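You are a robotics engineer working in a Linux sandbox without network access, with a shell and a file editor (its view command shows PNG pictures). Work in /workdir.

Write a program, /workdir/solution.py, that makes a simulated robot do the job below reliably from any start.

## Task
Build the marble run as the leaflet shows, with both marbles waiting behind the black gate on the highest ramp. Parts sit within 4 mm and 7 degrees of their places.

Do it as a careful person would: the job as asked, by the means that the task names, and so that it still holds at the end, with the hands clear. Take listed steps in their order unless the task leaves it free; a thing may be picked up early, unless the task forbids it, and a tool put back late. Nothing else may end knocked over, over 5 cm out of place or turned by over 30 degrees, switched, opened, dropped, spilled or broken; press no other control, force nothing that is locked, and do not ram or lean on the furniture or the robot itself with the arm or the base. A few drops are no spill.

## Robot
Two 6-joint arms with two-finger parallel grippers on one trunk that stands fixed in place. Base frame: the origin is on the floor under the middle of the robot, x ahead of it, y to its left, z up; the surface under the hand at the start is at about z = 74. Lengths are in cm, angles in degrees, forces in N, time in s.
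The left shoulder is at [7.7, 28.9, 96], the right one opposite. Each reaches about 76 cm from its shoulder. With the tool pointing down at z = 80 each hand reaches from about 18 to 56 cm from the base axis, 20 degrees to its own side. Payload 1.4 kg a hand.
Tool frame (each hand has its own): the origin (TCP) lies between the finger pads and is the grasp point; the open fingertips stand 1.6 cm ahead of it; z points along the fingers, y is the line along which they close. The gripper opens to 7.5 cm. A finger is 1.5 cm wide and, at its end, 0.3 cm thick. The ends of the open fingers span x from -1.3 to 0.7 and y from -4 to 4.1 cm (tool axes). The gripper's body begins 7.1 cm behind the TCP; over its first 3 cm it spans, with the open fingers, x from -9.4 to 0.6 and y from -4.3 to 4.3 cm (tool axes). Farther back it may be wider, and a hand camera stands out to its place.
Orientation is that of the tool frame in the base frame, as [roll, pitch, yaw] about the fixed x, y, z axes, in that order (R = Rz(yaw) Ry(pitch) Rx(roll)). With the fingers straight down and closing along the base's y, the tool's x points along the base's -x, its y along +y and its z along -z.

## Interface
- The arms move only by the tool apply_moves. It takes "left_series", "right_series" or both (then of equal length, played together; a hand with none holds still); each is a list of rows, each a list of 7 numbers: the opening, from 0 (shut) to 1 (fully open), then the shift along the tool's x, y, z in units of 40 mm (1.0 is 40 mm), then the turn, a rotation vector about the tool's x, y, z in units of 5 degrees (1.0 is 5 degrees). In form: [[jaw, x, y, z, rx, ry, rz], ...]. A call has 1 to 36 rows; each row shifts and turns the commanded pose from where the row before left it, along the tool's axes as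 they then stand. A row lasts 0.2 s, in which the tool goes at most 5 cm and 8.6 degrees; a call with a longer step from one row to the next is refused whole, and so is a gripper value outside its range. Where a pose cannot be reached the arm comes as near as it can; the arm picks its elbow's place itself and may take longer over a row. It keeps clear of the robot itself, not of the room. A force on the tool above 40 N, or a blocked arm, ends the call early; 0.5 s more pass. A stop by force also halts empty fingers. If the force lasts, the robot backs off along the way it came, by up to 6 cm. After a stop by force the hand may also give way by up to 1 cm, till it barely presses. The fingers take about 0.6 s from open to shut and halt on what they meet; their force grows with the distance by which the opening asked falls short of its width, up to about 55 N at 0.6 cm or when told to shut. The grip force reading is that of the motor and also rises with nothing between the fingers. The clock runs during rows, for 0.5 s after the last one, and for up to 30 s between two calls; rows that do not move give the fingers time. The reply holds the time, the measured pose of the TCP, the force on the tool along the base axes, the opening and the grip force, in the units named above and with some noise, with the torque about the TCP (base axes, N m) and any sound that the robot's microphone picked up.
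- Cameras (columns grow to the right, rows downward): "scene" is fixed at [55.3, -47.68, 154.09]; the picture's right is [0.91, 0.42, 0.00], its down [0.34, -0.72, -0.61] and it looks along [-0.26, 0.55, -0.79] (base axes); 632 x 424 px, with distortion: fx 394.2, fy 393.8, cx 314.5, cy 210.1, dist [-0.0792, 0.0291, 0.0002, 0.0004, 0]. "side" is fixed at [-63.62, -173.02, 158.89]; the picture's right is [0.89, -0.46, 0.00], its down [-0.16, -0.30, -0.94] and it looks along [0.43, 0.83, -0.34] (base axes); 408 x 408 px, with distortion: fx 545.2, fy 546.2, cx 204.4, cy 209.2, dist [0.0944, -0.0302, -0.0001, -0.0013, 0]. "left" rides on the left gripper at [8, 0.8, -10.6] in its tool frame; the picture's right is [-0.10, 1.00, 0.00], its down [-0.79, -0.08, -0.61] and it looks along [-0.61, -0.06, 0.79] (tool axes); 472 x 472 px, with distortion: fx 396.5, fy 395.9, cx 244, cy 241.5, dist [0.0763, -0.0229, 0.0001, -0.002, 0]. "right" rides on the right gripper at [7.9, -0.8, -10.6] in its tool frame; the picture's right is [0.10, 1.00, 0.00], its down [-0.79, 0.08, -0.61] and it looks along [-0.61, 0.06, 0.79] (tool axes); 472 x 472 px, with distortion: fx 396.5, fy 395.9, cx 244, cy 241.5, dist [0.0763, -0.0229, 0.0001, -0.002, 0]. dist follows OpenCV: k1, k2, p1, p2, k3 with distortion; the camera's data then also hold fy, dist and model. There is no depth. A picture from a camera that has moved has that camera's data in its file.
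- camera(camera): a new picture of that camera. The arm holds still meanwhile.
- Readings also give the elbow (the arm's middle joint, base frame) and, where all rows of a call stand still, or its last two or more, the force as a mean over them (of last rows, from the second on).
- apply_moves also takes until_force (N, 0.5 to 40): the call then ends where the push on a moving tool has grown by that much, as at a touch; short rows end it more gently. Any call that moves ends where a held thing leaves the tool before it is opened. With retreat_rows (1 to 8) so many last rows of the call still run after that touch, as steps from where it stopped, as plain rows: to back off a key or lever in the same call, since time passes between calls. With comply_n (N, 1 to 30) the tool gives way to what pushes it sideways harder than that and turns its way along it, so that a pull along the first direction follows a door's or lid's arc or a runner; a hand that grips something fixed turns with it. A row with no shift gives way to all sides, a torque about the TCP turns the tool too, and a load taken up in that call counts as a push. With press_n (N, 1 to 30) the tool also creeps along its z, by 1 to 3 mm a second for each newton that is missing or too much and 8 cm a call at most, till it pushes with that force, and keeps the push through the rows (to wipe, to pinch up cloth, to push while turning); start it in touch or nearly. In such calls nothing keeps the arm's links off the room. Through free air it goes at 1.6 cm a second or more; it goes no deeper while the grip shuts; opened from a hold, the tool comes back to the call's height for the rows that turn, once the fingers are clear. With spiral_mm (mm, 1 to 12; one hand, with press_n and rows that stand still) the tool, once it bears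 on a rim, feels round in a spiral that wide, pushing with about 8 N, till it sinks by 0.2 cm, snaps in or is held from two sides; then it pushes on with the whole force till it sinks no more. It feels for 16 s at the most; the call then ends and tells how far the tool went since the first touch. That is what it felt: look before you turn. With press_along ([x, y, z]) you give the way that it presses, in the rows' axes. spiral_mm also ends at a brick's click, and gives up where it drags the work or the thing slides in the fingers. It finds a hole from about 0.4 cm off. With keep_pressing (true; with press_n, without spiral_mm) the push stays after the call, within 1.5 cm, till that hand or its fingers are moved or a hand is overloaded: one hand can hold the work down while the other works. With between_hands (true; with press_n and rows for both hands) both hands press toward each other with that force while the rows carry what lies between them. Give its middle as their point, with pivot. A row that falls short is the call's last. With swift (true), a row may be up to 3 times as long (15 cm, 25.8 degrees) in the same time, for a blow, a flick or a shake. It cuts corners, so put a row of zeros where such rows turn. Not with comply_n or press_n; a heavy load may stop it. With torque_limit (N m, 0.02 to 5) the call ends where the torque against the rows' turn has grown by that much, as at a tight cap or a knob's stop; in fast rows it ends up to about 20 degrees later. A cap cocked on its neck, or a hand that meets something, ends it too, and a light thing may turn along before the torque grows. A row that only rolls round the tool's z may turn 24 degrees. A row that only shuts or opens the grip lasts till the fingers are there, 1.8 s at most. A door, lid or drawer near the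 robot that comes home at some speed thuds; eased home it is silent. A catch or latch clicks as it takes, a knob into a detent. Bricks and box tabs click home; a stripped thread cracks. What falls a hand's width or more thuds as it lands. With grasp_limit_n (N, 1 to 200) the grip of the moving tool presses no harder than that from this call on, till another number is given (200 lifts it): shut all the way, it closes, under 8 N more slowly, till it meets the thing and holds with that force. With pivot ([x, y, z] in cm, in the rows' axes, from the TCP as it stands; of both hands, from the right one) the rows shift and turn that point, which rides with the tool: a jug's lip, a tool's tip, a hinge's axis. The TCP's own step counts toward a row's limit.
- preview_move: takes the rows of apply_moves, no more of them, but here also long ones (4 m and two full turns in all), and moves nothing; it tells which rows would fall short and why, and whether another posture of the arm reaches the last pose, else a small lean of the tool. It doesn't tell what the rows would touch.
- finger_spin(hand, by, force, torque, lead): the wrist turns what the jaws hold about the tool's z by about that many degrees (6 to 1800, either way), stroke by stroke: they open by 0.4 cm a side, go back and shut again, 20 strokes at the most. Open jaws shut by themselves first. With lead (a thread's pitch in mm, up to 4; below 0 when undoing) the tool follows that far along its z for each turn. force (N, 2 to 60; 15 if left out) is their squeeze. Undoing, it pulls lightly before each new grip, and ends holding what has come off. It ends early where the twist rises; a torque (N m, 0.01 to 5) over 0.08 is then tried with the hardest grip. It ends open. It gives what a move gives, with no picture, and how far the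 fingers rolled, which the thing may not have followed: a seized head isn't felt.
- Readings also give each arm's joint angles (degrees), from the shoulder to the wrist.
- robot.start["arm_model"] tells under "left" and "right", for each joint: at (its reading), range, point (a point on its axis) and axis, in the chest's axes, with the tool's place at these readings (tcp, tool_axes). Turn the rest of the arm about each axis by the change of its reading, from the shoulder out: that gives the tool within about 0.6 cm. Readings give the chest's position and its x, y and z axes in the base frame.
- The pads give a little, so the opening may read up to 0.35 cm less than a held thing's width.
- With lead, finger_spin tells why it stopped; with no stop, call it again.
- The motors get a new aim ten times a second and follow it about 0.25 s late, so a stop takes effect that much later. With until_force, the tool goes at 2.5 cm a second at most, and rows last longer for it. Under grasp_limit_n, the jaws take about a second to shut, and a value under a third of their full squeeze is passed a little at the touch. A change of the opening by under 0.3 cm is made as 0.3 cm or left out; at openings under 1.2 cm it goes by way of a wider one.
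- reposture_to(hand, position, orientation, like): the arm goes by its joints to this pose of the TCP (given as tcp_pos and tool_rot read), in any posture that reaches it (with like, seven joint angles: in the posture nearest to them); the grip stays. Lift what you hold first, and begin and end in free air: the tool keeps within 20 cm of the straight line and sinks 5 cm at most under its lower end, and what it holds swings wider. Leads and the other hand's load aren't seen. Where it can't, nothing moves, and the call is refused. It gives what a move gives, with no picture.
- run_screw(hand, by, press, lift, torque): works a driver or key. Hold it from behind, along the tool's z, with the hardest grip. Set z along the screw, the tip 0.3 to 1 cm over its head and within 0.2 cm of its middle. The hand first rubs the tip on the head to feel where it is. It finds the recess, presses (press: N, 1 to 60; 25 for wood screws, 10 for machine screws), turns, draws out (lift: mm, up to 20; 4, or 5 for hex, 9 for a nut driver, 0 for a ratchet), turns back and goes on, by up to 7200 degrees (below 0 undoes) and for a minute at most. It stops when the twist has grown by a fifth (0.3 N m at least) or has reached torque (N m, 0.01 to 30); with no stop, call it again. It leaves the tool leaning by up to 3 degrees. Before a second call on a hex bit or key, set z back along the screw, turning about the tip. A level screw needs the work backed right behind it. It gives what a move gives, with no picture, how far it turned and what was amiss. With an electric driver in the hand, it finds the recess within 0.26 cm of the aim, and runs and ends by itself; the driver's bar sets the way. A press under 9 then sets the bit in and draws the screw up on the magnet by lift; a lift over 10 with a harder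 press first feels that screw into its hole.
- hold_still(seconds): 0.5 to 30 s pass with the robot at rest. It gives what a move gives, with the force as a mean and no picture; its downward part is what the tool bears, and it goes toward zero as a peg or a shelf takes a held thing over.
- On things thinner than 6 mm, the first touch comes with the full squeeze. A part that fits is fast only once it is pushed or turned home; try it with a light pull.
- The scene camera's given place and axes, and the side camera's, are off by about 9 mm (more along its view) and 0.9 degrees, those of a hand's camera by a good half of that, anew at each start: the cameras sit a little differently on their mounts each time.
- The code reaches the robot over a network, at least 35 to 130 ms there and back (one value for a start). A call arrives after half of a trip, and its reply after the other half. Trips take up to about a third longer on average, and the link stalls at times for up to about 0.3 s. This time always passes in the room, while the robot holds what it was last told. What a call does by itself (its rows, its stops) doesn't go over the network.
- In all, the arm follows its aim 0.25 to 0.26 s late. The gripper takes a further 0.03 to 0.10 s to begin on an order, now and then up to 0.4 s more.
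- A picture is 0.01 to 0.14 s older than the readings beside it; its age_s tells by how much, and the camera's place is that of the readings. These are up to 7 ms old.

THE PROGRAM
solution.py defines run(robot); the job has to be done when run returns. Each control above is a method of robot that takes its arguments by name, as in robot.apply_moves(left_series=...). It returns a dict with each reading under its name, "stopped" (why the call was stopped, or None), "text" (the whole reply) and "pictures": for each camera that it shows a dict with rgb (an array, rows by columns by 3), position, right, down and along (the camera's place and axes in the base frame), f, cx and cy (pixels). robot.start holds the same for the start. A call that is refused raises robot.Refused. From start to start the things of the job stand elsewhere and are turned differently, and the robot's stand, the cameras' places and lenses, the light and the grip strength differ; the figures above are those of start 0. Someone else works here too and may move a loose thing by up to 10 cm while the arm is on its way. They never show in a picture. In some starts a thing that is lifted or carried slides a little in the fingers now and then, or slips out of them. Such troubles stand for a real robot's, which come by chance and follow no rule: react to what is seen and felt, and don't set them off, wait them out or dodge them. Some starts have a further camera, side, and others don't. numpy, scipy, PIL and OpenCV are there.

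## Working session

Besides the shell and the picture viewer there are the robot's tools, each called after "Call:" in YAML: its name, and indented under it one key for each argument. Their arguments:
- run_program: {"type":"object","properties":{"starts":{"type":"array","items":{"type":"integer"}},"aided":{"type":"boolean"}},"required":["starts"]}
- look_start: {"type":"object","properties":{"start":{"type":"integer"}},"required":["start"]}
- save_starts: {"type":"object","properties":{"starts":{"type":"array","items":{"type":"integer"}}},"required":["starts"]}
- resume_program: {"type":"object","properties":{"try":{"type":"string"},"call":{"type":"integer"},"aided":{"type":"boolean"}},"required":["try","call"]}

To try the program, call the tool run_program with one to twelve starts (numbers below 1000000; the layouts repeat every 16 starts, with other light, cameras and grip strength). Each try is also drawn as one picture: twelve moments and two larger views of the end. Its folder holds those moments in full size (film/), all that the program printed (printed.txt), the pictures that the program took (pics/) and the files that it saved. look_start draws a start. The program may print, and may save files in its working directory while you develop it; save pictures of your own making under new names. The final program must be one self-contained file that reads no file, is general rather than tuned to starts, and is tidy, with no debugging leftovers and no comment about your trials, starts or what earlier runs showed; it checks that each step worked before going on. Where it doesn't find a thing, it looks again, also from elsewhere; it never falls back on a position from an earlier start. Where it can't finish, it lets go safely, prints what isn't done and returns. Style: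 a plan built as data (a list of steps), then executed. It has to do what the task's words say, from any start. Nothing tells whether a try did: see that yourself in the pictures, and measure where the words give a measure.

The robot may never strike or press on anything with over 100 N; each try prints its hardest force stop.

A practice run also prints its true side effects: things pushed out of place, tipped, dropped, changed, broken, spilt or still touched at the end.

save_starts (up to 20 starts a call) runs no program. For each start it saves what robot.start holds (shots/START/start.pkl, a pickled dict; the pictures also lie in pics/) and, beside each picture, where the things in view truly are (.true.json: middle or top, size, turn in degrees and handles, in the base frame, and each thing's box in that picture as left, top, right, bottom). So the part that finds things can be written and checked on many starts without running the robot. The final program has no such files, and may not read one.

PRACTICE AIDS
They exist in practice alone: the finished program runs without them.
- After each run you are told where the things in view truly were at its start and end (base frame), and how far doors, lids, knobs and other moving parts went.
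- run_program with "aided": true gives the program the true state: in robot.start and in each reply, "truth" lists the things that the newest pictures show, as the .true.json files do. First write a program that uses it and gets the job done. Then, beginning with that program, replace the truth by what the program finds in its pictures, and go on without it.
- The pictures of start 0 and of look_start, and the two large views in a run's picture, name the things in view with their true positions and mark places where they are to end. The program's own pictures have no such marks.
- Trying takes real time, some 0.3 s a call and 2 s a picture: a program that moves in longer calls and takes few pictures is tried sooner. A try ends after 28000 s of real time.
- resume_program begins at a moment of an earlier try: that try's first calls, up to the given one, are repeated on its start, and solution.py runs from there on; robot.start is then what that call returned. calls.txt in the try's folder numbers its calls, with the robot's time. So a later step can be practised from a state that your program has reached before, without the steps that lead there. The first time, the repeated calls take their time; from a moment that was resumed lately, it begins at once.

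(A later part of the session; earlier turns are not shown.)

```bash
cd /workdir && cat src/head.py src/a_geom.py src/b_vision.py
```

```text
import collections
import contextlib
import functools
import heapq
import itertools
import math
import re

import cv2
import numpy as np
from scipy import ndimage
from scipy.spatial import ConvexHull
from scipy.spatial.transform import Rotation
# ---------------------------------------------------------------- geometry

EX, EY, EZ = np.eye(3)


def unit(v):
    v = np.asarray(v, float)
    return v / np.maximum(np.linalg.norm(v, axis=-1, keepdims=True), 1e-12)


def dot(a, b):
    return (a * b).sum(axis=-1)


def turn(vector):
    """Rotation matrix of a rotation vector in degrees."""
    return cv2.Rodrigues(np.radians(np.asarray(vector, float)))[0]


def turn_of(matrix):
    """Rotation vector, in degrees, of a rotation matrix."""
    return Rotation.from_matrix(matrix).as_rotvec(degrees=True)


def pose(place=(0, 0, 0), axes=None):
    m = np.eye(4)
    m[:3, 3] = place
    if axes is not None:
        m[:3, :3] = axes
    return m


def flat(x, y, z, yaw=0.0):
    return pose((x, y, z), turn((0, 0, yaw)))


def inverse(m):
    return np.linalg.inv(m)


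def apply(m, points):
    """Points moved by a pose, or by each of several poses."""
    place = m[:3, 3] if m.ndim == 2 else m[..., None, :3, 3]
    return np.asarray(points, float) @ np.swapaxes(m[..., :3, :3], -1, -2) + place


def nudge(six):
    """Pose of a shift (cm) and a rotation vector (degrees)."""
    return pose(six[:3], turn(six[3:]))


def six_of(m):
    return np.concatenate([m[..., :3, 3], turn_of(m[..., :3, :3])], axis=-1)


def swung(m, six, centre):
    """A pose shifted, and turned about a point, along the room's axes."""
    return pose(centre) @ nudge(six) @ pose(-np.asarray(centre)) @ m


def gap(a, b):
    """Distance (cm) and angle (degrees) between two poses."""
    d = six_of(inverse(a) @ b)
    return np.linalg.norm(d[:3]), np.linalg.norm(d[3:])


def yaw_of(m):
    return math.degrees(math.atan2(m[1, 0], m[0, 0]))


def tilt_of(m):
    return math.degrees(math.acos(np.clip(m[2, 2], -1, 1)))


def wrap(angle, period=360.0):
    return (angle + period / 2) % period - period / 2


def raised(m, height):
    return pose((0, 0, height)) @ m


def backed(tool, distance):
    return tool @ pose((0, 0, -distance))


def withdrawn(tool, distance):
    """The tool moved away from what is between its fingers: halfway between back and up."""
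    way = unit(tool[..., 2, :3] * (1, 0, 1) - 1.01 * EZ)
    out = np.array(tool)
    out[..., :3, 3] += distance * (tool[..., :3, :3] @ way[..., None])[..., 0]
    return out


def eased(tool, distance):
    """The tool raised, but by no more than an arm can manage at the end of its reach."""
    return raised(tool, min(distance, 4.5))


class Solid:
    """A convex body: the hull of some corners."""

    def __init__(self, corners):
        self.corners = np.asarray(corners, float)
        planes = np.unique(ConvexHull(self.corners).equations.round(5), axis=0)
        self.normals, self.offsets = planes[:, :3], planes[:, 3]
        self.middle = (self.corners.min(0) + self.corners.max(0)) / 2
        self.radius = np.linalg.norm(self.corners - self.middle, axis=1).max()

    def distance(self, points):
        """Lower bound of the distance to the body; below zero inside it."""
        return (points @ self.normals.T + self.offsets).max(axis=-1)

    def blocks(self, eye, points):
        """Which of the points the body hides from the eye."""
        start = self.normals @ eye + self.offsets
        rate = (points - eye) @ self.normals.T
        rate[np.abs(rate) < 1e-9] = 1e-9
        at = -start / rate
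        enter = np.where(rate < 0, at, 0).max(axis=1)
        leave = np.where(rate > 0, at, 1).min(axis=1)
        return np.minimum(leave, 1) > np.maximum(enter, 0)

    def edges(self):
        """Each edge as its two ends and the normals of its two faces."""
        on = np.abs(self.corners @ self.normals.T + self.offsets) < 1e-3
        for i, j in itertools.combinations(range(len(self.corners)), 2):
            faces = self.normals[on[i] & on[j]]
            if len(faces) == 2:
                yield self.corners[i], self.corners[j], faces[0], faces[1]


def block(xs, ys, zs, frame=None):
    corners = np.array(list(itertools.product(xs, ys, zs)), float)
    return Solid(corners if frame is None else apply(frame, corners))


def circle(radius, z=0.0, count=16, at=(0, 0)):
    a = (np.arange(count) + 0.5) * 2 * np.pi / count
    return np.c_[at[0] + radius * np.cos(a), at[1] + radius * np.sin(a), np.full(count, z)]
# ---------------------------------------------------------------- vision

WOOD = (1.23, 1.0, 0.68)            # the colour of the base in neutral light


def ramp_up(x, low, high):
    return np.clip((x - low) / (high - low), 0, 1)


def tint_of(rgb, name):
    """How surely (0 to 1) white-balanced pixels have the named colour."""
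    total = rgb.sum(axis=-1) + 12
    r, g, b = np.moveaxis(rgb, -1, 0) / total
    if name == 'red':
        return ramp_up(r - g, 0.13, 0.22) * ramp_up(r - g - 4.5 * (g - b), -0.08, 0.06)
    if name == 'orange':
        return (ramp_up(r - g - (g - b), 0.03, 0.10)
                * ramp_up(r - g - 5.5 * (g - b), 0.06, -0.06))
    if name == 'yellow':
        return (ramp_up(g - b, 0.15, 0.22) * ramp_up((g - b) - (r - g), 0.02, 0.10)
                * ramp_up(r - g, -0.04, 0.0))
    if name == 'green':
        return ramp_up(g - r, 0.05, 0.12) * ramp_up(g - b - 0.3 * (g - r), -0.01, 0.04)
    if name == 'teal':
        return (ramp_up(np.minimum(g, b) - r, 0.08, 0.16)
                * ramp_up(np.abs(g - b) - 0.4 * (g - r), 0.04, -0.01))
    if name == 'blue':
        return ramp_up(b - g, 0.07, 0.13) * ramp_up(b - g - 0.9 * (g - r), -0.03, 0.03)
    if name == 'wood':
        return ramp_up(r - b, 0.05, 0.10) * ramp_up((g - b) - (r - g), -0.10, -0.04)
    if name == 'white':
        return ramp_up(r - b, 0.14, 0.07) * ramp_up(total, 150, 260)
    darkest = {'black': 200, 'grey': 320}[name]         # grey is black with the light on it
    return ramp_up(total, darkest + 100, darkest) * ramp_up(np.abs(r - b) - 14 / total, 0.17, 0.08)


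class Picture:
    """A camera picture; eye is the camera's pose (right, down, along) in the room."""

    def __init__(self, data, wood=WOOD):
        rgb = np.asarray(data['rgb'], np.float32)
        self.size = np.array(rgb.shape[1::-1])
        self.raw = cv2.GaussianBlur(rgb, (0, 0), 0.6)
        self.balance(wood)
        self.focal = np.array([data['f'], data.get('fy', data['f'])])
        self.centre = np.array([data['cx'], data['cy']])
        self.dist = np.asarray(data.get('dist', np.zeros(5)), float)
        axes = Rotation.from_matrix(np.c_[data['right'], data['down'], data['along']])
        self.eye = pose(data['position'], axes.as_matrix())
        self.arm = None
        self.hiders = []                    # shapes of the robot itself, with their poses
        self.mask = np.zeros(rgb.shape[:2], np.float32)         # 1 on the camera's own fingers

    def balance(self, wood):
        """Take out the colour cast of a camera that shows the base in the given colour."""
        self.rgb, self.sweeps = self.raw * np.float32(np.divide(WOOD, wood)), {}

    def pixels(self, points):
        """Pixels of points given in the camera's frame."""
        xy = points[..., :2] / np.maximum(points[..., 2:], 0.5)
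        x, y = xy[..., 0], xy[..., 1]
        k1, k2, p1, p2, _ = self.dist
        r2 = np.minimum(x * x + y * y, 1.3)
        grow = 1 + r2 * (k1 + k2 * r2)
        bent = np.stack([x * grow + 2 * p1 * x * y + p2 * (r2 + 2 * x * x),
                         y * grow + 2 * p2 * x * y + p1 * (r2 + 2 * y * y)], axis=-1)
        return bent * self.focal + self.centre

    def project(self, points):
        return self.pixels(apply(inverse(self.eye), points))

    def shows(self, points):
        ahead = apply(inverse(self.eye), points)
        return self.inside(self.pixels(ahead)) & (ahead[..., 2] > 2)

    def blank(self, hand, place):
        """Mask the camera's own hand, with a few pixels to spare."""
        for solid in hand.solids:
            dots = [np.linspace(a, b, 4) for a, b in itertools.combinations(solid.corners, 2)]
            pixels = self.project(apply(place, np.concatenate(dots)))
            cv2.fillConvexPoly(self.mask, cv2.convexHull(np.rint(pixels).astype(np.int32)), 1)
        self.mask = cv2.dilate(self.mask, np.ones((9, 9)))

    def masks(self, points, dark):
        """Which points, given in the camera's frame, lie behind the masked hand or are dark against it."""
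        return (self.sample(self.pixels(points), self.mask) > 0.5) & (dark | (points[:, 2] > 16))

    def straightened(self, shrink):
        """The picture and its mask made smaller and free of distortion, and their camera matrix."""
        (fx, fy), (cx, cy) = self.focal, self.centre
        matrix = np.array([[fx, 0, cx], [0, fy, cy], [0, 0, 1]])
        small = np.diag([1 / shrink, 1 / shrink, 1]) @ matrix
        size = tuple(int(n / shrink) for n in self.size)
        grid = cv2.initUndistortRectifyMap(matrix, self.dist, None, small, size, cv2.CV_32FC1)
        soft = cv2.GaussianBlur(self.rgb, (0, 0), 0.45 * shrink) if shrink > 1.2 else self.rgb
        return (cv2.remap(soft, *grid, cv2.INTER_LINEAR, borderMode=cv2.BORDER_REPLICATE),
                cv2.remap(self.mask, *grid, cv2.INTER_LINEAR), small)

    def inside(self, pixels, border=2):
        return ((pixels >= border) & (pixels <= self.size - 1 - border)).all(axis=-1)

    def sample(self, pixels, image=None):
        grid = np.asarray(pixels, np.float32)
        rows = grid.reshape(len(grid), -1, 2)
        values = cv2.remap(self.rgb if image is None else image, rows, None, cv2.INTER_LINEAR,
                           borderMode=cv2.BORDER_REPLICATE)
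        return values.reshape(grid.shape[:-1] + values.shape[2:])


class Shape:
    """A body made of solids, with sample points along its edges.

    Each sample has a place, a tangent, the normals of the two faces that meet there, a
    kind and the body's colour there. A faint edge shows only where it is part of the outline.
    """
    OUTER, INNER, FAINT = range(3)

    def __init__(self, solids=(), tint='', step=0.25, rounding=0.0):
        self.solids, self.step, self.rounding = [], step, rounding
        self.rows, self.kinds, self.tints = np.zeros((0, 4, 3)), np.zeros(0, int), np.zeros(0, 'U8')
        self.add(solids, tint)

    def add_samples(self, rows, kind, tint):
        rows = np.asarray(rows, float).reshape(-1, 4, 3)
        self.rows = np.concatenate([self.rows, rows])
        self.kinds = np.r_[self.kinds, np.full(len(rows), kind)]
        self.tints = np.r_[self.tints, np.full(len(rows), tint, 'U8')]

    def along(self, a, b):
        a, b = a + self.rounding * unit(b - a), b + self.rounding * unit(a - b)
        count = max(1, round(np.linalg.norm(b - a) / self.step))
        return a + np.outer((np.arange(count) + 0.5) / count, b - a)

    def add(self, solids, tint):
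        self.solids += solids
        quadrants = np.array([(-1, -1), (1, -1), (-1, 1), (1, 1)])
        for solid in solids:
            for a, b, n1, n2 in solid.edges():
                points = self.along(a, b)
                probes = points[:, None] + 0.02 * quadrants @ [n1, n2]
                filled = np.any([s.distance(probes) < 0 for s in self.solids], axis=0)
                for point, fill in zip(points, filled):
                    if fill.sum() == 1:
                        self.add_samples([point, unit(b - a), n1, n2], self.OUTER, tint)
                    elif fill.sum() == 3:
                        s1, s2 = quadrants[fill.argmin()]
                        self.add_samples([point, unit(b - a), s1 * n1, s2 * n2], self.INNER, tint)

    def add_circle(self, radius, z, up, out, kind, tint, at=(0, 0)):
        """The round edge between a face that looks up or down and one that looks out or in."""
        for point in circle(radius, z, round(2 * np.pi * radius / self.step), at):
            away = unit(point - (*at, z))
            self.add_samples([point, np.cross(EZ, away), up * EZ, out * away], kind, tint)

    def add_square(self, half, z, up, out, kind, tint, at=(0, 0)):
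        for away in (EX, EY, -EX, -EY):
            middle, side = (*at, z) + half * away, np.cross(EZ, away)
            for point in self.along(middle - 0.95 * half * side, middle + 0.95 * half * side):
                self.add_samples([point, side, up * EZ, out * away], kind, tint)

    def samples(self, eye):
        return self.rows, self.kinds, self.tints

    def hides(self, eye, points):
        hidden = np.zeros(len(points), bool)
        rays = unit(points - eye)
        for solid in self.solids:
            to = solid.middle - eye
            near = np.flatnonzero(to @ to - (rays @ to) ** 2 < solid.radius ** 2)
            if len(near):
                hidden[near] |= solid.blocks(eye, points[near])
        return hidden


class Round(Shape):
    """A ball, or a drum of some height about the z axis: its outline goes with the viewpoint."""

    def __init__(self, radius, height, tint, step):
        super().__init__(step=step)
        self.radius, self.height, self.tint = radius, height, tint
        if height:
            rings = [circle(radius, z) for z in (0, height)]
        else:
            rings = [circle(radius * math.cos(a), radius * math.sin(a), 8)
                     for a in np.radians([-70, -25, 25, 70])]
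        self.solids = [Solid(np.concatenate(rings))]

    def samples(self, eye):
        toward = eye * (1, 1, 0) if self.height else eye
        near = min(self.radius / max(np.linalg.norm(toward), 1e-6), 1)
        ahead = unit(toward)
        side = unit(np.cross(ahead, EZ + 1e-6))
        if self.height:
            heights = self.along(0 * EZ, self.height * EZ)
            sides = np.repeat([side, -side], len(heights), axis=0)
            middles = np.tile(heights, (2, 1))
        else:
            ring = circle(1, 0, round(2 * np.pi * self.radius / self.step))
            sides, middles = ring[:, :2] @ [side, np.cross(ahead, side)], 0
        out = near * ahead + math.sqrt(1 - near ** 2) * sides
        rows = np.stack([middles + self.radius * out, np.cross(ahead, sides), out, out], axis=1)
        return (np.concatenate([self.rows, rows]), np.r_[self.kinds, [self.OUTER] * len(rows)],
                np.r_[self.tints, [self.tint] * len(rows)])


def tint_fit(name, rim, within, beyond):
    """How well the colours on the two sides of an edge suit a body of that colour."""
    outer = within * (1 - {'wood': 0, 'black': 0.4, 'grey': 0.4}.get(name, 0.8) * beyond)
    return 0.08 + 0.92 * np.where(rim, outer, np.minimum(within, beyond))


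class Outline:
    """The edges of a shape that a picture shows when the shape has a given pose to its camera."""

    def __init__(self, picture, shape, seen, hiders=(), whole_view=False):
        self.picture = picture
        eye = inverse(seen)[:3, 3]
        rows, kinds, tints = shape.samples(eye)
< truncated lines 372-383 >
...ep]
        across = unit(np.cross(ray, tangent))
        across *= np.sign(dot(across, n1 + n2) + 1e-9)[:, None]
        self.rim = (np.maximum(dot(ray, n1), dot(ray, n2)) > -0.02) & (self.kinds != Shape.INNER)
        rounding = shape.rounding * (self.kinds == Shape.OUTER) * (dot(n1, n2) < 0.5)
        bulge = np.where(self.rim[:, None], across, unit(n1 + n2))
        self.points = point + rounding[:, None] * (bulge - n1 - n2)
        self.pixels, along, out = (picture.pixels(apply(seen, self.points + 0.01 * way))
                                   for way in (0, tangent, across))
        normal = unit(along - self.pixels)[:, ::-1] * (1, -1)
        self.normals = normal * np.sign(dot(normal, out - self.pixels) + 1e-12)[:, None]
        # Of two faces that both show, the one that looks more upward is the brighter.
        up = (picture.eye @ seen)[2, :3]
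        side = np.sign(dot(n1 - n2, across)) * np.where(self.kinds == Shape.INNER, -1, 1)
        lift = (n1 - n2) @ up
        self.plain = np.isin(self.tints, ('', 'wood', 'white'))
        self.brighter = np.where(self.plain & ~self.rim & (np.abs(lift) > 0.6), side * np.sign(lift), 0)
        self.brighter[self.rim & (self.tints == 'white')] = -1
        self.brighter[self.rim & (self.tints == 'black')] = 1
        self.weights = np.where(self.kinds == Shape.INNER, 0.4, 1.0)
        self.weights[~self.rim & (self.tints == 'black')] = 0.15
        # A top face is lighter than the rest, and at a flat angle it mirrors the surroundings.
        facing = np.max([-dot(ray, normal) * (normal @ up > 0.5) for normal in (n1, n2)], axis=0)
        self.glossy = (facing > 0) & (facing < 0.45) & np.isin(self.tints, ('red', 'yellow', 'green', 'blue'))
        self.tints = np.where((facing > 0) & (self.tints == 'black'), 'grey', self.tints)
        # A marble's rim mirrors its surroundings; its own colour shows only farther in.
        self.insets = [2, 4]
        if 'teal' in self.tints:
            self.insets += [7, max(7, round(0.55 * picture.focal[0] / seen[2, 3]))]
        self.filled = 1.0           # how well a body of one colour has that all round its outline

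    def __len__(self):
        return len(self.points)

    def search(self, reach):
        """Find the steps in the picture up to reach pixels to either side of each sample."""
        def shifted(values, by):
            first = values.shape[1] // 2 - reach + by
            return values[:, first:first + 2 * reach + 1]

        extra = max(self.insets)
        steps = np.arange(-reach - extra, reach + extra + 1)
        line = self.pixels[:, None] + steps[:, None] * self.normals[:, None]
        run = 1.5 * self.normals[:, None, ::-1] * (1, -1)
        left, middle, right = (self.picture.sample(line + k * run) for k in (-1, 0, 1))
        colour = (left + middle + right) / 3
        slope = (colour[:, 2:] - colour[:, :-2]) / 2
        size = np.sqrt((slope ** 2).mean(axis=2))
        askew = np.sqrt((shifted((right - left) / 3, 0) ** 2).mean(axis=2))
        before, here, after = (shifted(size, by) for by in (-1, 0, 1))
        peak = (here > before) & (here >= after)
        self.offsets = steps[extra:-extra] + peak * (after - before) / (4 * here - 2 * (before + after) + 1e-6)
        floor = 1.2 + 0.016 * shifted(colour, 0).mean(axis=2)
        strength = peak * here ** 2 / (here ** 2 + floor ** 2 + 4 * askew ** 2)
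        strength *= self.picture.inside(shifted(line, 0), 1)
        rising = np.sign(shifted(slope, 0).sum(axis=2))
        strength *= np.where(rising * self.brighter[:, None] < 0, 0.3, 1)
        filled = np.zeros(len(self))
        for name in set(self.tints) - {''}:
            mine = self.tints == name
            tint, rim = tint_of(colour[mine], name), self.rim[mine, None]
            shaded = ramp_up(colour[mine].sum(axis=2), 90, 50) * ~self.plain[mine, None]
            own = np.maximum(tint, 0.8 * np.maximum(shaded, self.glossy[mine, None]))
            within = np.max([shifted(own, -k) for k in self.insets], axis=0)
            beyond = np.where(rim, np.minimum(shifted(tint, 2), shifted(tint, 4)), shifted(own, 3))
            strength[mine] *= tint_fit(name, rim, within, beyond)
            filled[mine] = within[:, reach]
        if not self.plain.any() and self.rim.any():
            sides = np.rint(np.arctan2(*self.normals[self.rim].T) * 2 / np.pi).astype(int) % 4
            share = 1 / np.maximum(np.bincount(sides), 10)[sides]
            self.filled = ramp_up(np.average(filled[self.rim], weights=share), 0.4, 0.75)
        self.strength = strength

    def shifts(self, seen):
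        """How far each sample has moved across its edge, in pixels, at another pose."""
        moved = self.picture.pixels(apply(seen, self.points)) - self.pixels
        return dot(moved, self.normals)


class Fit:
    """Poses of shapes fitted to the edges in pictures.

    views is a list of (picture, shape, hiders); seen(x) gives, for parameters x, each shape's
    pose in its camera's frame. The parameters start at zero and have the given spread.
    """

    def __init__(self, views, seen, spread, tries=1500):
        self.views, self.seen = views, seen
        self.spread = np.asarray(spread, float)
        self.x = np.zeros(len(self.spread))
        self.match, self.count, self.share, self.score = 0.0, 0, 0.0, 0.0
        self.cover = np.diag(self.spread ** 2)
        if self.trace(None):
            if tries:
                self.x = self.explore(tries)
            for reach in (5, 3):
                if self.trace(reach):
                    self.x = self.x + self.settle(np.zeros(len(self.x)), (1.5, 1.0, 0.8, 0.8, 0.8))
            if self.trace(3):
                self.judge()

    def trace(self, reach):
        now = self.seen(self.x)
        self.outlines = [Outline(picture, shape, seen, hiders)
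                         for (picture, shape, hiders), seen in zip(self.views, now)]
        if sum(map(len, self.outlines)) < 8:
            return False
        columns = []
        for step in np.diag(self.spread * 1e-3):
            moved = self.seen(self.x + step)
            columns.append(np.concatenate([o.shifts(m) for o, m in zip(self.outlines, moved)]))
        self.slopes = np.array(columns).T * 1e3              # pixels for each spread
        if reach is None:
            usual = np.percentile(np.linalg.norm(self.slopes, axis=1), 85)
            reach = int(np.clip(2.5 * usual, 4, 45))
        shown = [o for o in self.outlines if len(o)]
        for outline in shown:
            outline.search(reach)
        self.reach = reach
        self.offsets, self.strength, self.weights = (
            np.concatenate([getattr(o, name) for o in shown])
            for name in ('offsets', 'strength', 'weights'))
        return True

    def nearness(self, z, width):
        miss = self.offsets - (self.slopes @ z)[:, None]
        return self.strength * np.exp(-0.5 * (miss / width) ** 2)

    def settle(self, z, widths):
        """Least squares toward the nearest strong edges; z is in units of the spread."""
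        start = self.x / self.spread
        for width in widths:
            near = self.nearness(z, width) ** 2
            total = near.sum(axis=1) + 1e-9
            aim = (near * self.offsets).sum(axis=1) / total
            weight = self.weights * total / (total + 0.1) / (2 * width ** 2)
            self.firmness = (self.slopes.T * weight) @ self.slopes + np.eye(len(z))
            z = np.linalg.solve(self.firmness, self.slopes.T @ (weight * aim) - start)
        return z * self.spread

    def explore(self, tries):
        """The best of many random poses within the spread, each narrowed down."""
        random = np.random.default_rng(0)
        some = random.permutation(len(self.slopes))[:260]
        slopes, strength = self.slopes[some], self.strength[some] * self.weights[some, None]
        rows = np.arange(len(some))
        crowd = random.normal(size=(tries, len(self.x)))
        crowd[0] = 0
        widths = [w for w in (5.0, 3.0, 1.8, 1.1) if w <= max(self.reach / 5, 1.1)]
        for width in widths:
            bell = np.exp(-0.5 * (np.arange(-12, 13) / width) ** 2) - 1
            field = ndimage.grey_dilation(strength, structure=bell[None], mode='constant')
            field = np.pad(np.maximum(field, 0), ((0, 0), (1, 1)))
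            field[:, 1:-1] -= 0.7 * field[:, 1:-1].mean(axis=1, keepdims=True)
            firm = slopes.T @ slopes / len(some) / width ** 2 + 3 * np.eye(len(self.x))
            scatter = np.linalg.cholesky(np.linalg.inv(firm)).T * 0.5
            for _ in range(2):
                index = np.clip(np.rint(crowd @ slopes.T) + self.reach + 1, 0, field.shape[1] - 1)
                score = field[rows, index.astype(int)].mean(axis=1) - 0.003 * (crowd ** 2).sum(axis=1)
                best = self.distinct(crowd[np.argsort(-score)[:200]], slopes, width, 24)
                crowd = np.repeat(best, tries // 40, axis=0)
                crowd = np.r_[best, crowd + random.normal(size=crowd.shape) @ scatter]
        ends = [self.settle(z, (2.0, 1.5, 1.0, 1.0)) / self.spread for z in best[:10]]
        scores = [np.average(self.nearness(z, 0.9).max(axis=1), weights=self.weights)
                  - 0.003 * z @ z for z in ends]
        return ends[int(np.argmax(scores))] * self.spread

    @staticmethod
    def distinct(crowd, slopes, width, count):
        shifts = crowd @ slopes[:60].T
        free, chosen = np.ones(len(crowd), bool), []
        while free.any() and len(chosen) < count:
            chosen.append(free.argmax())
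            free &= ((shifts - shifts[chosen[-1]]) ** 2).mean(axis=1) > (0.7 * width) ** 2
        return crowd[chosen]

    def judge(self):
        near = self.nearness(np.zeros(len(self.x)), 1.0).max(axis=1)
        near *= np.concatenate([np.full(len(o), o.filled) for o in self.outlines])
        self.match, self.count = np.average(near, weights=self.weights), len(near)
        self.score = float(self.weights @ (near - 0.25))
        self.share = self.count / max(1, sum(o.whole.sum() for o in self.outlines))
        ends = np.cumsum([len(o) for o in self.outlines])
        self.hits = np.split(near, ends[:-1])
        self.settle(np.zeros(len(self.x)), (0.8,))
        self.cover = np.linalg.inv(self.firmness) * np.outer(self.spread, self.spread)

    @property
    def breadth(self):
        """How wide, in cm, the first shape looks where it is narrowest; a sliver may be a shadow."""
        outline, distance = self.outlines[0], self.seen(self.x)[0][2, 3]
        return min(cv2.minAreaRect(np.float32(outline.pixels))[1]) * distance / outline.picture.focal[0]


class Sweep:
    """A search through one picture for shapes that rest somewhere on a level surface."""

    def __init__(self, picture, shrink):
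        self.picture = picture
        self.image, self.mask, self.matrix = picture.straightened(shrink)
        self.slope = [cv2.Sobel(self.image, -1, *axis, scale=1 / 8) for axis in ((1, 0), (0, 1))]
        self.floor = 1.5 + 0.025 * self.image.mean(axis=2)
        self.maps, self.tints = {}, {}

    def answer(self, way, tint, rim, brighter):
        """A map of how well each pixel suits an edge whose normal points one of 16 ways."""
        key = way, tint, rim, brighter
        if key not in self.maps:
            c, s = math.cos(way * np.pi / 8), math.sin(way * np.pi / 8)
            across, askew = c * self.slope[0] + s * self.slope[1], c * self.slope[1] - s * self.slope[0]
            power, stray = (cv2.transform(v * v, np.full((1, 3), 1 / 3)) for v in (across, askew))
            strength = power / (power + self.floor ** 2 + 6 * stray)
            if brighter:
                strength *= np.where(across[..., 1] * brighter < 0, np.float32(0.2), np.float32(1))
            if tint:
                if tint not in self.tints:
                    self.tints[tint] = tint_of(self.image, tint).astype(np.float32)
                within, beyond = (cv2.warpAffine(self.tints[tint], np.float32([[1, 0, k * c], [0, 1, k * s]]),
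                                                 strength.shape[::-1]) for k in (1.2, -2))
                strength *= tint_fit(tint, rim, within, beyond)
            strength = cv2.GaussianBlur(cv2.dilate(strength, np.ones((3, 3))), (0, 0), 0.7)
            self.maps[key] = np.where(self.mask > 0.3, np.float32(0.1),
                                      strength - 0.5 * cv2.blur(strength, (15, 15)))
        return self.maps[key]

    def scores(self, shape, placed, step, cells):
        """How well the shape suits the picture on a grid of places round the given pose."""
        to_camera = inverse(self.picture.eye)
        outline = Outline(self.picture, shape, to_camera @ placed, whole_view=True)
        some = np.unique(np.linspace(0, len(outline) - 1, min(len(outline), 70)).astype(int))
        corner = pose((-step * (cells // 2), -step * (cells // 2), 0)) @ placed
        starts = apply(to_camera @ corner, outline.points[some]) @ self.matrix.T
        grid = self.matrix @ to_camera[:3, :3] * step
        ways = np.rint(np.arctan2(*outline.normals[some].T[::-1]) * 8 / np.pi).astype(int) % 16
        total = np.zeros((cells, cells), np.float32)
        for i, start, way in zip(some, starts, ways):
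            grid[:, 2] = start
            answer = self.answer(way, outline.tints[i], outline.rim[i], outline.brighter[i])
            total += outline.weights[i] * cv2.warpPerspective(
                answer, grid, (cells, cells), flags=cv2.INTER_NEAREST | cv2.WARP_INVERSE_MAP)
        return total / max(outline.weights[some].sum(), 6)

    def best(self, shape, lying, yaws, area, step, count):
        """The likeliest poses with their scores. area is (x0, x1, y0, y1)."""
        x0, x1, y0, y1 = area
        middle = np.array([(x0 + x1) / 2, (y0 + y1) / 2, lying[2, 3]])
        width = 0.4 * np.linalg.norm(middle - self.picture.eye[:3, 3])
        width = min(width, max(x1 - x0, y1 - y0))
        cells = 2 * math.ceil(width / step / 2) + 1
        found = []
        for x, y in itertools.product(*(low + width * (np.arange(math.ceil((high - low) / width)) + 0.5)
                                        for low, high in ((x0, x1), (y0, y1)))):
            corners = np.array([x, y, middle[2]]) + circle(width * 0.6, 0, 8)
            if not self.picture.shows(corners).any():
                continue
            stack = np.array([self.scores(shape, flat(x, y, 0, yaw) @ lying, step, cells) for yaw in yaws])
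            size = (min(len(yaws), 5), 5, 5)
            peaks = np.argwhere(stack == ndimage.maximum_filter(stack, size, mode=('wrap', 'nearest', 'nearest')))
            for k, j, i in peaks[np.argsort(-stack[tuple(peaks.T)])[:count]]:
                at = np.array([x, y]) + step * (np.array([i, j]) - cells // 2)
                if at[0] <= x1 and at[1] <= y1:
                    found.append((stack[k, j, i], flat(*at, 0, yaws[k]) @ lying))
        return sorted(found, key=lambda item: -item[0])[:count]
```

```bash
cd /workdir && cat src/h_job.py | head -c 29000
```

```text
# ---------------------------------------------------------------- the leaflet as data

# seat: the part's pose on what it rests on; depth: how far it goes into or over that;
# foot: the point of the part that enters first; play: how well that has to be aimed;
# wobble: how far it may then sit off (cm across, cm up, degrees of tilt and of turn);
# let_go: where it is released, from its seat, if it is to roll there by itself.
Step = collections.namedtuple('Step', 'label part on seat depth foot play wobble let_go', defaults=[None])


def post_and_ramp(colour):
    post, half = colour + ' post', POSTS[colour] / 2
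    return [Step(post, post, 'base', SOCKETS[colour] @ flat(0, 0, half - SOCKET_DEPTH),
                 SOCKET_DEPTH + 0.1, (0, 0, -half), 0.045, (0.04, 0.02, 0.3, 1)),
            Step('ramp on the ' + post, 'ramp', post, flat(0, 0, half - COLLAR_DEPTH),
                 COLLAR_DEPTH, (0, 0, 0), 0.045, (0.12, 0.1, 1.2, 1.5))]


def marble_step(label, x):
    seat, start = (apply(TROUGH, (along, 0, FLOOR + MARBLE + 0.01)) for along in (x, -2.0))
    return Step(label, 'marble', TOP_RAMP, pose(seat), 0, (0, 0, 0), 0.12, (0.2, 0.1, 0.1, 0.1),
                start - seat + 1.4 * EZ)


FLOOR, TOP_RAMP = 0.31, 'ramp on the red post'
PLAN = [Step('cup', 'cup', 'base', flat(*RING, 0), 0.42, (0, 0, 0), 0.04, (0.08, 0.04, 0.4, 0.1)),
        *post_and_ramp('blue'), *post_and_ramp('green'), *post_and_ramp('yellow'), *post_and_ramp('red'),
        Step('gate', 'gate', TOP_RAMP, pose(apply(TROUGH, (SLOT, 0, FLOOR))),
             1.27, (0, 0, 0), 0.04, (0.1, 0.06, 3, 1.5)),
        marble_step('first marble', SLOT - 0.2 - MARBLE),
        marble_step('second marble', SLOT - 0.2 - 3 * MARBLE)]
STEPS = {step.label: step for step in PLAN}


# ---------------------------------------------------------------- doing the job

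MOUNT_SPREAD = (0.3, 0.3, 0.5, 0.3, 0.3, 0.3)
MISFIT = 4.5                # standard deviations by which a sight may disagree with the others
PATIENCE = 11               # how often a step may go wrong
TRIES = 14                  # how often a part is tried for its mouth with one grip
HOVER = 0.7                 # how far above its mouth a part is lined up


class Builder:
    def __init__(self, robot):
        self.world = World(robot)
        self.planner = Planner(self.world)
        eye = Picture(robot.start['pictures']['scene']).eye[:3, 3]
        self.parks = {arm: self.planner.park(arm, eye) for arm in self.world.arms}
        self.built, self.checked, self.unfound = {}, set(), set()

    # -- getting about

    def travel(self, arm, *goals):
        """Go to the first of some postures to which there is a way."""
        for goal, caution in itertools.product(goals, (1.0, 0.35)):
            legs = self.planner.way(arm, goal, caution)
            if legs:
                for path, pace in legs:
                    arm.follow(path, pace)
                return
        raise Trouble(f'no free way for the {arm.name} arm')

    def reach(self, arm, tool):
        q, room = arm.joints_for(tool)
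        if room < 1:
            raise Trouble(f'the {arm.name} arm cannot reach that far')
        self.travel(arm, q)

    def park(self, arm):
        if np.abs(arm.q - self.parks[arm]).max() > 3:
            self.travel(arm, self.parks[arm], *PARKS)

    # -- getting to know the table

    def calibrate(self, arm):
        """Learn the errors of an arm from pictures of the base, which has to stand still meanwhile."""
        world, base, other = self.world, self.built['base'], self.world.other(arm)
        self.park(other)
        given, doubt = base.pose, 0.01 if other.calibrated else 3.0
        sights, views, visited, misfit = [], [], [], 0
        for opening in (7.5, 5.0, 3.0, 6.5, 4.0, 7.5, 5.5, 7.0):
            qs = self.planner.viewpoints(arm, base.pose[:3, 3], (24, 29, 34), 3.0 if sights else 5.0)
            if sights:
                novelty = np.linalg.norm((qs[:, None] - visited) * (1, 1, 1, 1, 1, 0.5), axis=2).min(axis=1)
                order = np.argsort(-novelty)[len(qs) // 8:]
            else:
                order = np.argsort(np.abs(qs[:, 4:] - (90, 0)).sum(axis=1))[len(views):]
            arm.opening = opening
            self.travel(arm, *qs[order[:9:3]])
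            picture = world.look(arm)
            visited.append(arm.q)
            views.append((picture, finger_edges(arm.width), []))
            fit = world.find_base(picture, 1.0 if sights else 2.0)
            if fit:
                world.learn_colours(picture, fit.poses[base])
                sights.append((arm.q, inverse(picture.eye) @ fit.poses[base], fit.cover))
                base.pose, misfit = arm.calibrate(sights, given, doubt)
            if len(sights) == 5 or misfit > MISFIT:
                break
        self.fit_mount(arm, views)
        if sights:
            base.pose, misfit = arm.calibrate(sights, given, doubt)
        if (other.calibrated and self.relocate() > 1.2) or misfit > MISFIT or len(sights) < 3:
            arm.set_errors(0 * arm.errors)
            raise Trouble(f'the {arm.name} hand does not find the base standing still')
        arm.calibrated, base.doubt = True, 0.3

    @staticmethod
    def fit_mount(arm, views):
        """Correct the pose of a hand's camera by how it sees the fingers."""
        fit = Fit(views, lambda x: [inverse(arm.mount @ nudge(x))] * len(views), MOUNT_SPREAD, 4000)
        arm.mount = arm.mount @ nudge(fit.x)

    def relocate(self):
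        """Find the base afresh, and tell by how many cm it has moved."""
        base = self.built['base']
        for nth in range(5):
            picture = self.overlook(base.centre, 34, nth)
            fit = picture and self.world.find_base(picture, 2.0)
            if fit:
                distance, angle = gap(base.pose, fit.poses[base])
                base.pose, base.doubt = fit.poses[base], 0.3
                return max(distance, angle / 3)
        raise Trouble('the base is not to be seen')

    def overlook(self, point, distance=34, nth=0):
        """A picture of a point from above, by the hand on its side if that can."""
        for arm in sorted(self.world.arms[::1 if point[1] < 0 else -1], key=lambda arm: not arm.calibrated):
            qs = self.planner.viewpoints(arm, point, (distance, distance + 6), 3.0)
            if len(qs):
                plain = np.abs(qs[:, 4:] - (90, 0)).sum(axis=1) + np.arange(len(qs))
                order = self.planner.random.permutation(len(qs)) if nth else np.argsort(plain)
                self.park(self.world.other(arm))
                arm.opening = 7.5
                self.travel(arm, *qs[order[:3]])
                return self.world.look(arm)
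        return None

    def rise(self, arm):
        """Lift a hand clear of the parts before they are known."""
        arm.follow(np.array([arm.q, arm.q - np.eye(6)[1] * 12]), 3.0)

    def overview(self, names):
        """Find things with the scene camera, which is aligned by whatever is well known."""
        world = self.world
        for arm in world.arms:
            self.park(arm)
        scene = world.look()
        world.things = [thing for thing in world.things if thing.doubt < 0.5]
        for base in world.named('base'):
            world.learn_colours(scene, base.pose)
        world.discover(scene, names)
        if world.missing('base') and not self.inspect('base'):
            raise Trouble('the base is not to be seen')
        self.built['base'], = world.named('base')

    def inspect(self, name):
        """Find a fixture afresh with a hand's camera, and the parts that it holds."""
        world, known = self.world, self.world.named(name)
        area = np.reshape(FIXTURES[name], (2, 2)).T
        parts = [thing for thing in world.things if world.under(thing) in known]
        for nth in range(8):
            spot = known[0].centre[:2] if known and nth < 3 else self.planner.random.uniform(*area)
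            picture = self.overlook(np.r_[spot, BOARD + 3], 34, nth)
            if picture:
                world.things = [thing for thing in world.things if thing not in known]
                world.discover(picture, [name])
                for board in world.named(name):
                    for thing in parts:
                        thing.pose = board.pose @ inverse(known[0].pose) @ thing.pose
                    self.examine(picture, [part for part in HOMES if HOMES[part][0] == name], False)
                    return True
                world.things += known
        return False

    def survey(self):
        """Find the base, the boards and the parts, and calibrate both arms."""
        right, left = self.world.arms
        plain = [*FIXTURES, *(name for name in PARTS if name not in ('gate', 'ramp'))]
        for chore, item in [(self.rise, right), (self.rise, left), (self.overview, plain),
                            (self.calibrate, right), (self.overview, plain), (self.inspect, 'post board'),
                            (self.calibrate, left), (self.inspect, 'ramp board')]:
            for tries_left in (2, 1, 0):
                try:
                    chore(item)
                    break
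                except Trouble as trouble:
                    print(trouble)
                    if not tries_left:
                        raise

    def lost(self):
        return [name for name in PARTS if self.world.missing(name) and name not in self.unfound]

    def search(self):
        """Look for missing parts where they last were, with the scene camera, then all over the table."""
        world = self.world
        for name in self.lost():
            if name in world.last_seen:
                self.examine(self.overlook(world.last_seen.pop(name), 32), self.lost())
        if self.lost():
            for arm in world.arms:
                self.park(arm)
            scene = world.look()
            for fallen in (False, True):
                for name in self.lost():
                    for hint in world.hints(scene, name, fallen):
                        if world.missing(name):
                            self.examine(self.overlook(hint, 26), self.lost(), fallen)
        for nth, spot in itertools.product(range(2), TOUR):
            if self.lost():
                self.examine(self.overlook(np.array([*spot, BOARD]), 34, nth), self.lost())
        self.unfound.update(self.lost())
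        world.mirages = [thing for thing in world.mirages if thing.name not in self.unfound]

    def examine(self, picture, names, fallen=True):
        """Check the known parts against a picture, and look in it for missing ones."""
        if picture:
            lost = self.lost()
            self.world.review(picture, [thing for thing in self.world.things if thing.name in PARTS])
            names = [*names, *(name for name in self.lost() if name not in lost)]
            self.world.discover(picture, names)
            if fallen:
                self.world.discover(picture, names, True)

    # -- close looks

    def seated(self, thing, step, times=1.0):
        """Set a part's pose to its seat, and give the freedom that it has there."""
        across, up, tilt, yaw = times * np.array(step.wobble)
        thing.pose = self.built[step.on].pose @ step.seat
        return Freedom([thing], pose(thing.centre), (across, across, up, tilt, tilt, yaw))

    def sight_build(self, picture, focus='base'):
        """Bring the pose of the base and all on it up to date, as this hand sees it from here."""
        world, base, thing = self.world, self.built['base'], self.built[focus]
        group = [base, *world.carried(base)]
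        centre = pose((picture.arm.pose[:3, 3] + base.centre) / 2)
        freedoms = [] if thing is base else [self.seated(thing, STEPS[focus])]
        for reach in (0.2, 1.0):
            whole = Freedom(group, centre, reach * np.array([1, 1, 1, 1.5, 1.5, 2]))
            fit = world.refit(picture, whole, *freedoms)
            if fit.count < 30:
                return None
            if fit.match > 0.42:
                base.pose, thing.pose = fit.poses[base], fit.poses[thing]
                return fit
        base.doubt = 3.0
        raise Trouble('the base is not where it was')

    def sight_held(self, picture, thing, settled=False):
        """Bring a held part's pose up to date; it may have slid or turned between the pads.

        A settled pose is given up only for one that fits clearly better.
        """
        arm, refit, before = thing.carrier, self.world.refit, thing.local
        least = EXPECTED * GOOD_MATCH[thing.name]

        def tried(reach, start=arm.centred(before)):
            thing.local = start
            found = refit(picture, thing.slipping(reach))
            thing.local = before
            return found

        def merit(found):
            return found.match - 0.03 * gap(found.poses[thing], thing.pose)[0]

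        kept = refit(picture, Freedom([thing], thing.pose, [1e-3] * 6), tries=0)
        fit, wider = tried(0.2), tried(0.8)
        if wider.match > max(fit.match + 0.04, least):
            fit = wider
        if gap(fit.poses[thing], thing.pose)[0] > 0.5:
            ray, slid = unit(PAD - arm.mount[:3, 3]) * (1, 0, 1), inverse(arm.pose) @ fit.poses[thing]
            fit = max(fit, *(tried(0.3, pose(k * ray) @ slid) for k in (-1.2, -0.6, 0.6, 1.2)), key=merit)
        if fit.match < kept.match + (0.06 + gap(fit.poses[thing], thing.pose)[1] / 120 if settled else -0.05):
            fit = kept
        if fit.count > 20 and fit.match < least:
            swings = (swung(arm.centred(before), np.r_[0 * EY, angle * EY], PAD) for angle in range(-90, 91, 15))
            fit = max((tried(0.8, start) for start in swings), key=lambda fit: fit.score)
            if fit.match < GOOD_MATCH[thing.name]:
                fit = kept
                if not settled:
                    raise Trouble(f'the {thing.name} is not seen in the hand')
        thing.pose = fit.poses[thing]
        return fit

    def sight_offered(self, picture, thing):
        """Bring a part that the other hand holds out up to date, as this hand sees it."""
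        frame = pose(thing.centre, picture.eye[:3, :3])
        freedoms = [Freedom([thing], frame, (reach, reach, 0.3, 1.5, 1.5, 1.5)) for reach in (0.5, 1.2)]
        freedoms += [Freedom([thing], thing.carrier.pose @ pose(PAD), (0.6, 0.6, 0.6, 1.5, 9, 1.5))]
        fits = [self.world.refit(picture, freedom, tries=2000) for freedom in freedoms]
        fit = fits[np.argmax([fit.match - 0.04 * k for k, fit in enumerate(fits)])]
        if fit.match < EXPECTED * GOOD_MATCH[thing.name] or fit.count < 12:
            raise Trouble(f'the {thing.name} is not seen in the other hand')
        thing.pose = fit.poses[thing]
        return fit

    def sight_loose(self, picture, thing):
        """Bring a part that is to be taken up to date."""
        world, ground = self.world, self.world.under(thing)
        if ground is self.built['base']:
            self.sight_build(picture)
        elif ground:
            world.register(picture, ground)
            if world.at_home(picture, thing):
                return
        if not any(world.confirm(picture, thing, reach) for reach in (max(0.4, thing.doubt), 1.6)):
            world.forget(thing)
            world.discover(picture, [thing.name])
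            if ground:
                ground.doubt = 1.5
            raise Trouble(f'the {thing.name} is not where it was')

    def verdict(self, picture, step):
        """How a picture shows a built part: 'right', 'askew' with its pose, 'gone' or 'hidden'."""
        thing = self.built[step.label]
        if not self.sight_build(picture, step.on):
            return 'hidden', None
        fit, wider = (self.world.refit(picture, self.seated(thing, step, times)) for times in (1, 8))
        if wider.match > max(fit.match + 0.08, GOOD_MATCH[thing.name]):
            fit = wider
        if fit.count < 20 or fit.share < 0.2:
            return 'hidden', None
        if fit.match < EXPECTED * GOOD_MATCH[thing.name]:
            return 'gone' if fit.share > 0.45 else 'hidden', None
        place, ray = fit.poses[thing], unit(thing.centre - picture.eye[:3, 3])
        off = apply(place, thing.kind.middle) - thing.centre
        off -= 0.65 * (off @ ray) * ray             # distance is what a camera judges worst
        near = np.linalg.norm(off) < max(0.35, 3.5 * step.wobble[0]) and gap(thing.pose, place)[1] < 6.5
        return 'right' if near else 'askew', place

    # -- handling

    def approach(self, hold, thing, sight):
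        """Bring the open hand round a part, looking twice on the way, and shut it."""
        world, arm, grasp, away = self.world, hold.arm, hold.grasp, hold.away
        thing.relabel(hold.turn)
        arm.opening, effort = grasp.opening, self.planner.key(arm, thing.pose @ grasp.tool)
        self.planner.failed[effort] += 1
        self.reach(arm, away(thing.pose @ grasp.tool, LOOK_BACK))
        tips = hand_dots(0)[0]
        near = next((back for back in (3, 4, 5)
                     if thing.kind.distance(apply(away(grasp.tool, back), tips)).min() > 0.8), 6)
        for back in (near, 0):
            picture, expected = world.look(arm), thing.centre
            sight(picture, thing)
            if back:
                world.review(picture, [other for other in world.things if other is not thing and
                                       other.name in PARTS and np.linalg.norm(other.centre - expected) < 14])
            path = arm.line(thing.pose @ grasp.tool)
            if (np.linalg.norm(thing.centre - expected) > 2
                    or world.clearance(arm, path, grasp.opening, [thing]).min() < -self.planner.slack):
                raise Trouble(f'the way to the {thing.name} is not as planned')
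            if back:
                arm.opening = self.planner.opening(arm, grasp, thing, path)
            goal = away(thing.pose @ grasp.tool, back)
            arm.slide(goal, 0.9 if back else 0.6)
            for _ in range(4):
                if arm.trim(goal, PAD, (0.2, 0.2, 0.3) if back else (0.12, 0.12, 0.3), 2.5):
                    break
        opening, before = arm.opening, arm.pose
        if np.linalg.norm(arm.miss(goal, PAD, False)[0][:3]) < 0.7:
            arm.grip(0, thing.kind.force)
        jolt = np.linalg.norm((inverse(before) @ arm.pose)[:3, 3] * (1, 0, 1))
        if abs(arm.width - grasp.width) > 0.35 or arm.width < 0.15 or jolt > 0.55:
            arm.grip(opening)
            arm.retreat(away, LOOK_BACK)
            raise Trouble(f'the {thing.name} was not gripped as meant')
        self.planner.failed[effort] -= 1
        thing.pass_to(arm)
        arm.grasp, thing.doubt = grasp, 0.3
        thing.local = arm.centred(thing.local)

    def let_go(self, arm, thing, away):
        arm.grip(self.planner.opening(arm, arm.grasp, thing, arm.line(away(arm.pose, LOOK_BACK), True)))
        if thing.carrier is arm:
            thing.pass_to(None)
        arm.retreat(away, LOOK_BACK)

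    def take(self, hold, thing):
        arm = hold.arm
        self.park(self.world.other(arm))
        self.approach(hold, thing, self.sight_loose)
        arm.retreat(raised if thing.kind.lift else hold.away, LIFT)
        self.sight_held(self.world.look(arm), thing)

    def hand_over(self, hold, thing, offer):
        giver = thing.carrier
        self.park(hold.arm)
        self.travel(giver, offer)
        self.sight_held(self.world.look(giver), thing)
        held = thing.local
        try:
            self.approach(hold, thing, self.sight_offered)
        except Trouble:
            thing.local = held @ hold.turn
            raise
        self.let_go(giver, thing, backed)
        self.park(giver)
        self.sight_held(self.world.look(hold.arm), thing)

    def seat(self, step):
        """Where a step's part is let go, in the room."""
        place = self.built[step.on].pose @ step.seat
        return place if step.let_go is None else place @ pose(step.let_go)

    def put(self, hold, thing, step):
        arm, world = hold.arm, self.world
        thing.relabel(inverse(hold.turn))
        placing = Placing(self, thing, step)
        self.planner.failed[self.planner.key(arm, placing.goal(0))] += 1
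        self.park(world.other(arm))
        self.reach(arm, placing.goal(step.depth + 3))
        placing.sight(False)
        arm.grasp = arm.grasp._replace(cost=arm.grasp.cost + 4)     # a second time, a new grip may do better
        placing.insert()
        self.park(world.other(arm))
        self.let_go(arm, thing, hold.away)
        thing.pass_to(self.built['base'])
        self.built[step.label] = thing
        if self.verdict(world.look(arm), step)[0] == 'right':
            self.checked.add(step.label)

    def check(self, step):
        """Look from several sides whether a built part sits right; other parts in sight count too."""
        thing, verdicts, place = self.built[step.label], collections.Counter(), None
        for nth in range(4):
            picture = self.overlook(thing.centre, 28, nth)
            verdict, seen = self.verdict(picture, step) if picture else ('hidden', None)
            verdicts[verdict] += 1
            place = place if seen is None else seen
            if verdict == 'right' or verdicts['askew'] > 1:
                break
        if not verdicts['right'] and verdicts['askew'] + verdicts['gone'] > 1:
            del self.built[step.label]
            thing.pass_to(None)
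            self.checked -= {step.on, PLAN[PLAN.index(step) - 1].label}
            if place is None:
                self.world.forget(thing)
            else:
                thing.pose = place
            raise Trouble(f'the {thing.name} does not sit as the leaflet shows')
        self.checked.add(step.label)
        self.checked.update(other.label for other in PLAN if picture and other.label not in self.checked
                            and other.label in self.built and self.verdict(picture, other)[0] == 'right')

    def lay_down(self, thing):
        """Free a hand by laying its part on a free place."""
        arm, (place, away) = thing.carrier, self.planner.resting_site(thing)
        tool = place @ inverse(thing.local)
        self.park(self.world.other(arm))
        self.reach(arm, raised(tool, LIFT))
        arm.slide(tool, 0.6)
        self.let_go(arm, thing, away)
        self.world.forget(thing)

    # -- the course of the job

    def held(self):
        return [thing for thing in self.world.things if thing.carrier in self.world.arms]

    def work(self, step):
        """One action toward a step of the plan."""
        world = self.world
        if step.label in self.built:
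            return self.check(step)
        for thing in self.held():
            if thing.name != step.part or thing.mishaps > 2:
                self.lay_down(thing)
        if not self.held():
            self.unfound.discard(step.part)
            self.search()
        world.settle()
        things = [thing for thing in world.named(step.part) if thing not in self.built.values()]
        things = self.held() or sorted(things, key=lambda thing: -abs(thing.centre[1]))
        seat = self.seat(step)
        site = Site(seat, step.depth + 3, apply(seat, step.foot) + (step.depth + 0.3) * EZ)
        thing, actions = self.planner.choose(things, site)
        if not actions:
            for thing in things:
                (self.lay_down if thing.carrier else world.forget)(thing)
            raise Trouble(f'no way to bring a {step.part} to its place')
        verb, hold, offer = actions[0]
        if verb == 'take':
            self.take(hold, thing)
        elif verb == 'pass':
            self.hand_over(hold, thing, offer)
        else:
            self.put(hold, thing, step)

    def recover(self):
        """After trouble: note what has left the hands, and find again the fixtures that may have moved."""
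        world, base = self.world, self.built['base']
        for thing in self.held():
            arm = thing.carrier
            thing.mishaps += 1
            arm.grip(0, thing.kind.force)
            if arm.width < max(arm.grasp.width - 0.8, 0.15):
                world.forget(thing)
        if base.doubt > 1.2:
            self.relocate()
        for name in BOARDS:
            if any(board.doubt > 1.2 for board in world.named(name)):
                self.inspect(name)

    def build(self):
        """Work through the plan; a step that goes wrong is looked at afresh."""
        troubles, troubled = collections.Counter(), False
        while to_do := [step for step in PLAN if step.label not in self.checked]:
            try:
                if troubled:
                    troubled = False
                    self.recover()
                self.work(to_do[0])
            except Trouble as trouble:
                print(f'{to_do[0].label}: {trouble}')
                troubles[to_do[0].label] += 1
                troubled = True
                if troubles[to_do[0].label] > PATIENCE:
                    raise

    def finish(self):
        """Leave the hands empty and clear, and tell what is not done."""
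        chores = [(self.lay_down, thing) for thing in self.held()]
        for chore, item in chores + [(self.park, arm) for arm in self.world.arms]:
            try:
                chore(item)
            except Trouble as trouble:
                print(trouble)
        undone = [step.label for step in PLAN if step.label not in self.checked]
        print('Not done: ' + ', '.join(undone) if undone else 'The marble run is built.')


class Placing:
    """A held part on its way into its seat, steered by the hand's camera.

    A camera judges distance worst. Where that tells, the other hand helps by looking from the side.
    """

    def __init__(self, builder, thing, step):
        self.builder, self.world, self.thing, self.step = builder, builder.world, thing, step
        self.arm, self.helper = thing.carrier, None
        self.bias = np.eye(4)           # the part's pose as the helper sees it, on its seeming one
        self.offset = np.zeros(3)       # how far beside the mouth the try is aimed

    def goal(self, height):
        """The tool's pose that has the part so high over its seat."""
        place = pose(self.offset + height * EZ) @ self.builder.seat(self.step)
        return place @ inverse(self.thing.local @ self.bias)

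    @property
    def foot(self):
        return apply(self.thing.local @ self.bias, self.step.foot)

    @property
    def height(self):
        return (apply(self.arm.pose, self.foot) - apply(self.goal(0), self.foot))[2]

    @property
    def ray(self):
        """The way in which the hand's camera sees the part's foot."""
        return self.arm.pose[:3, :3] @ unit(self.foot - self.arm.mount[:3, 3])

    def sight(self, settled=True):
        picture = self.world.look(self.arm)
        if not (settled and (self.thing.edge_on or self.helper)):
            self.builder.sight_held(picture, self.thing, settled)
        fit = self.builder.sight_build(picture, self.step.on)
        if self.helper and not self.sight_aside(picture, self.world.look(self.helper), fit.count if fit else 30):
            self.builder.sight_held(picture, self.thing, settled)

    def sight_aside(self, own, aside, count):
        """Fit the part to the pictures of both hands; the own one shows the build by count samples."""
        world, thing, base = self.world, self.thing, self.builder.built['base']
        if world.realign(aside, [base, *world.carried(base)], (0.4, 0.4, 0.5, 0.7, 0.7, 0.7)).match < 0.4:
            return False
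        pad, up = self.arm.pose @ pose(PAD), unit(np.cross(self.ray, self.arm.pose[:3, 1]))
        axes, start = np.c_[self.ray, np.cross(up, self.ray), up], thing.pose

        def places(x):
            held = pad @ nudge(x[:6]) @ inverse(pad) @ start
            return held, pose(axes @ x[6:]) @ held

        fit = Fit([(picture, thing.kind.shape, world.hiders(picture, thing)) for picture in (own, aside)],
                  lambda x: [inverse(picture.eye) @ place for picture, place in zip((own, aside), places(x))],
                  (0.25, 0.02, 0.25, 0.2, 4, 0.3, 0.4, 0.04 + 6 / count, 0.1 + 6 / count), 3000)
        if fit.count < 20 or len(fit.outlines[1]) < 15 or fit.match < 0.85 * GOOD_MATCH[thing.name]:
            return False
        thing.pose, seen = places(fit.x)
        self.bias = inverse(thing.pose) @ seen
        return True

    def call_helper(self):
        """Bring the other hand to a new side view, if there is one."""
        other, foot = self.world.other(self.arm), apply(self.arm.pose, self.foot)
        qs = self.builder.planner.side_views(other, self.thing, foot, self.ray)
        with contextlib.suppress(Trouble):
            other.opening = 7.5
            self.builder.travel(other, *[q for q in qs if np.abs(q - other.q).max() > 25][:4])
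            self.helper = other

    def line_up(self, height, sinking):
        near = self.step.play * np.array([1,
```

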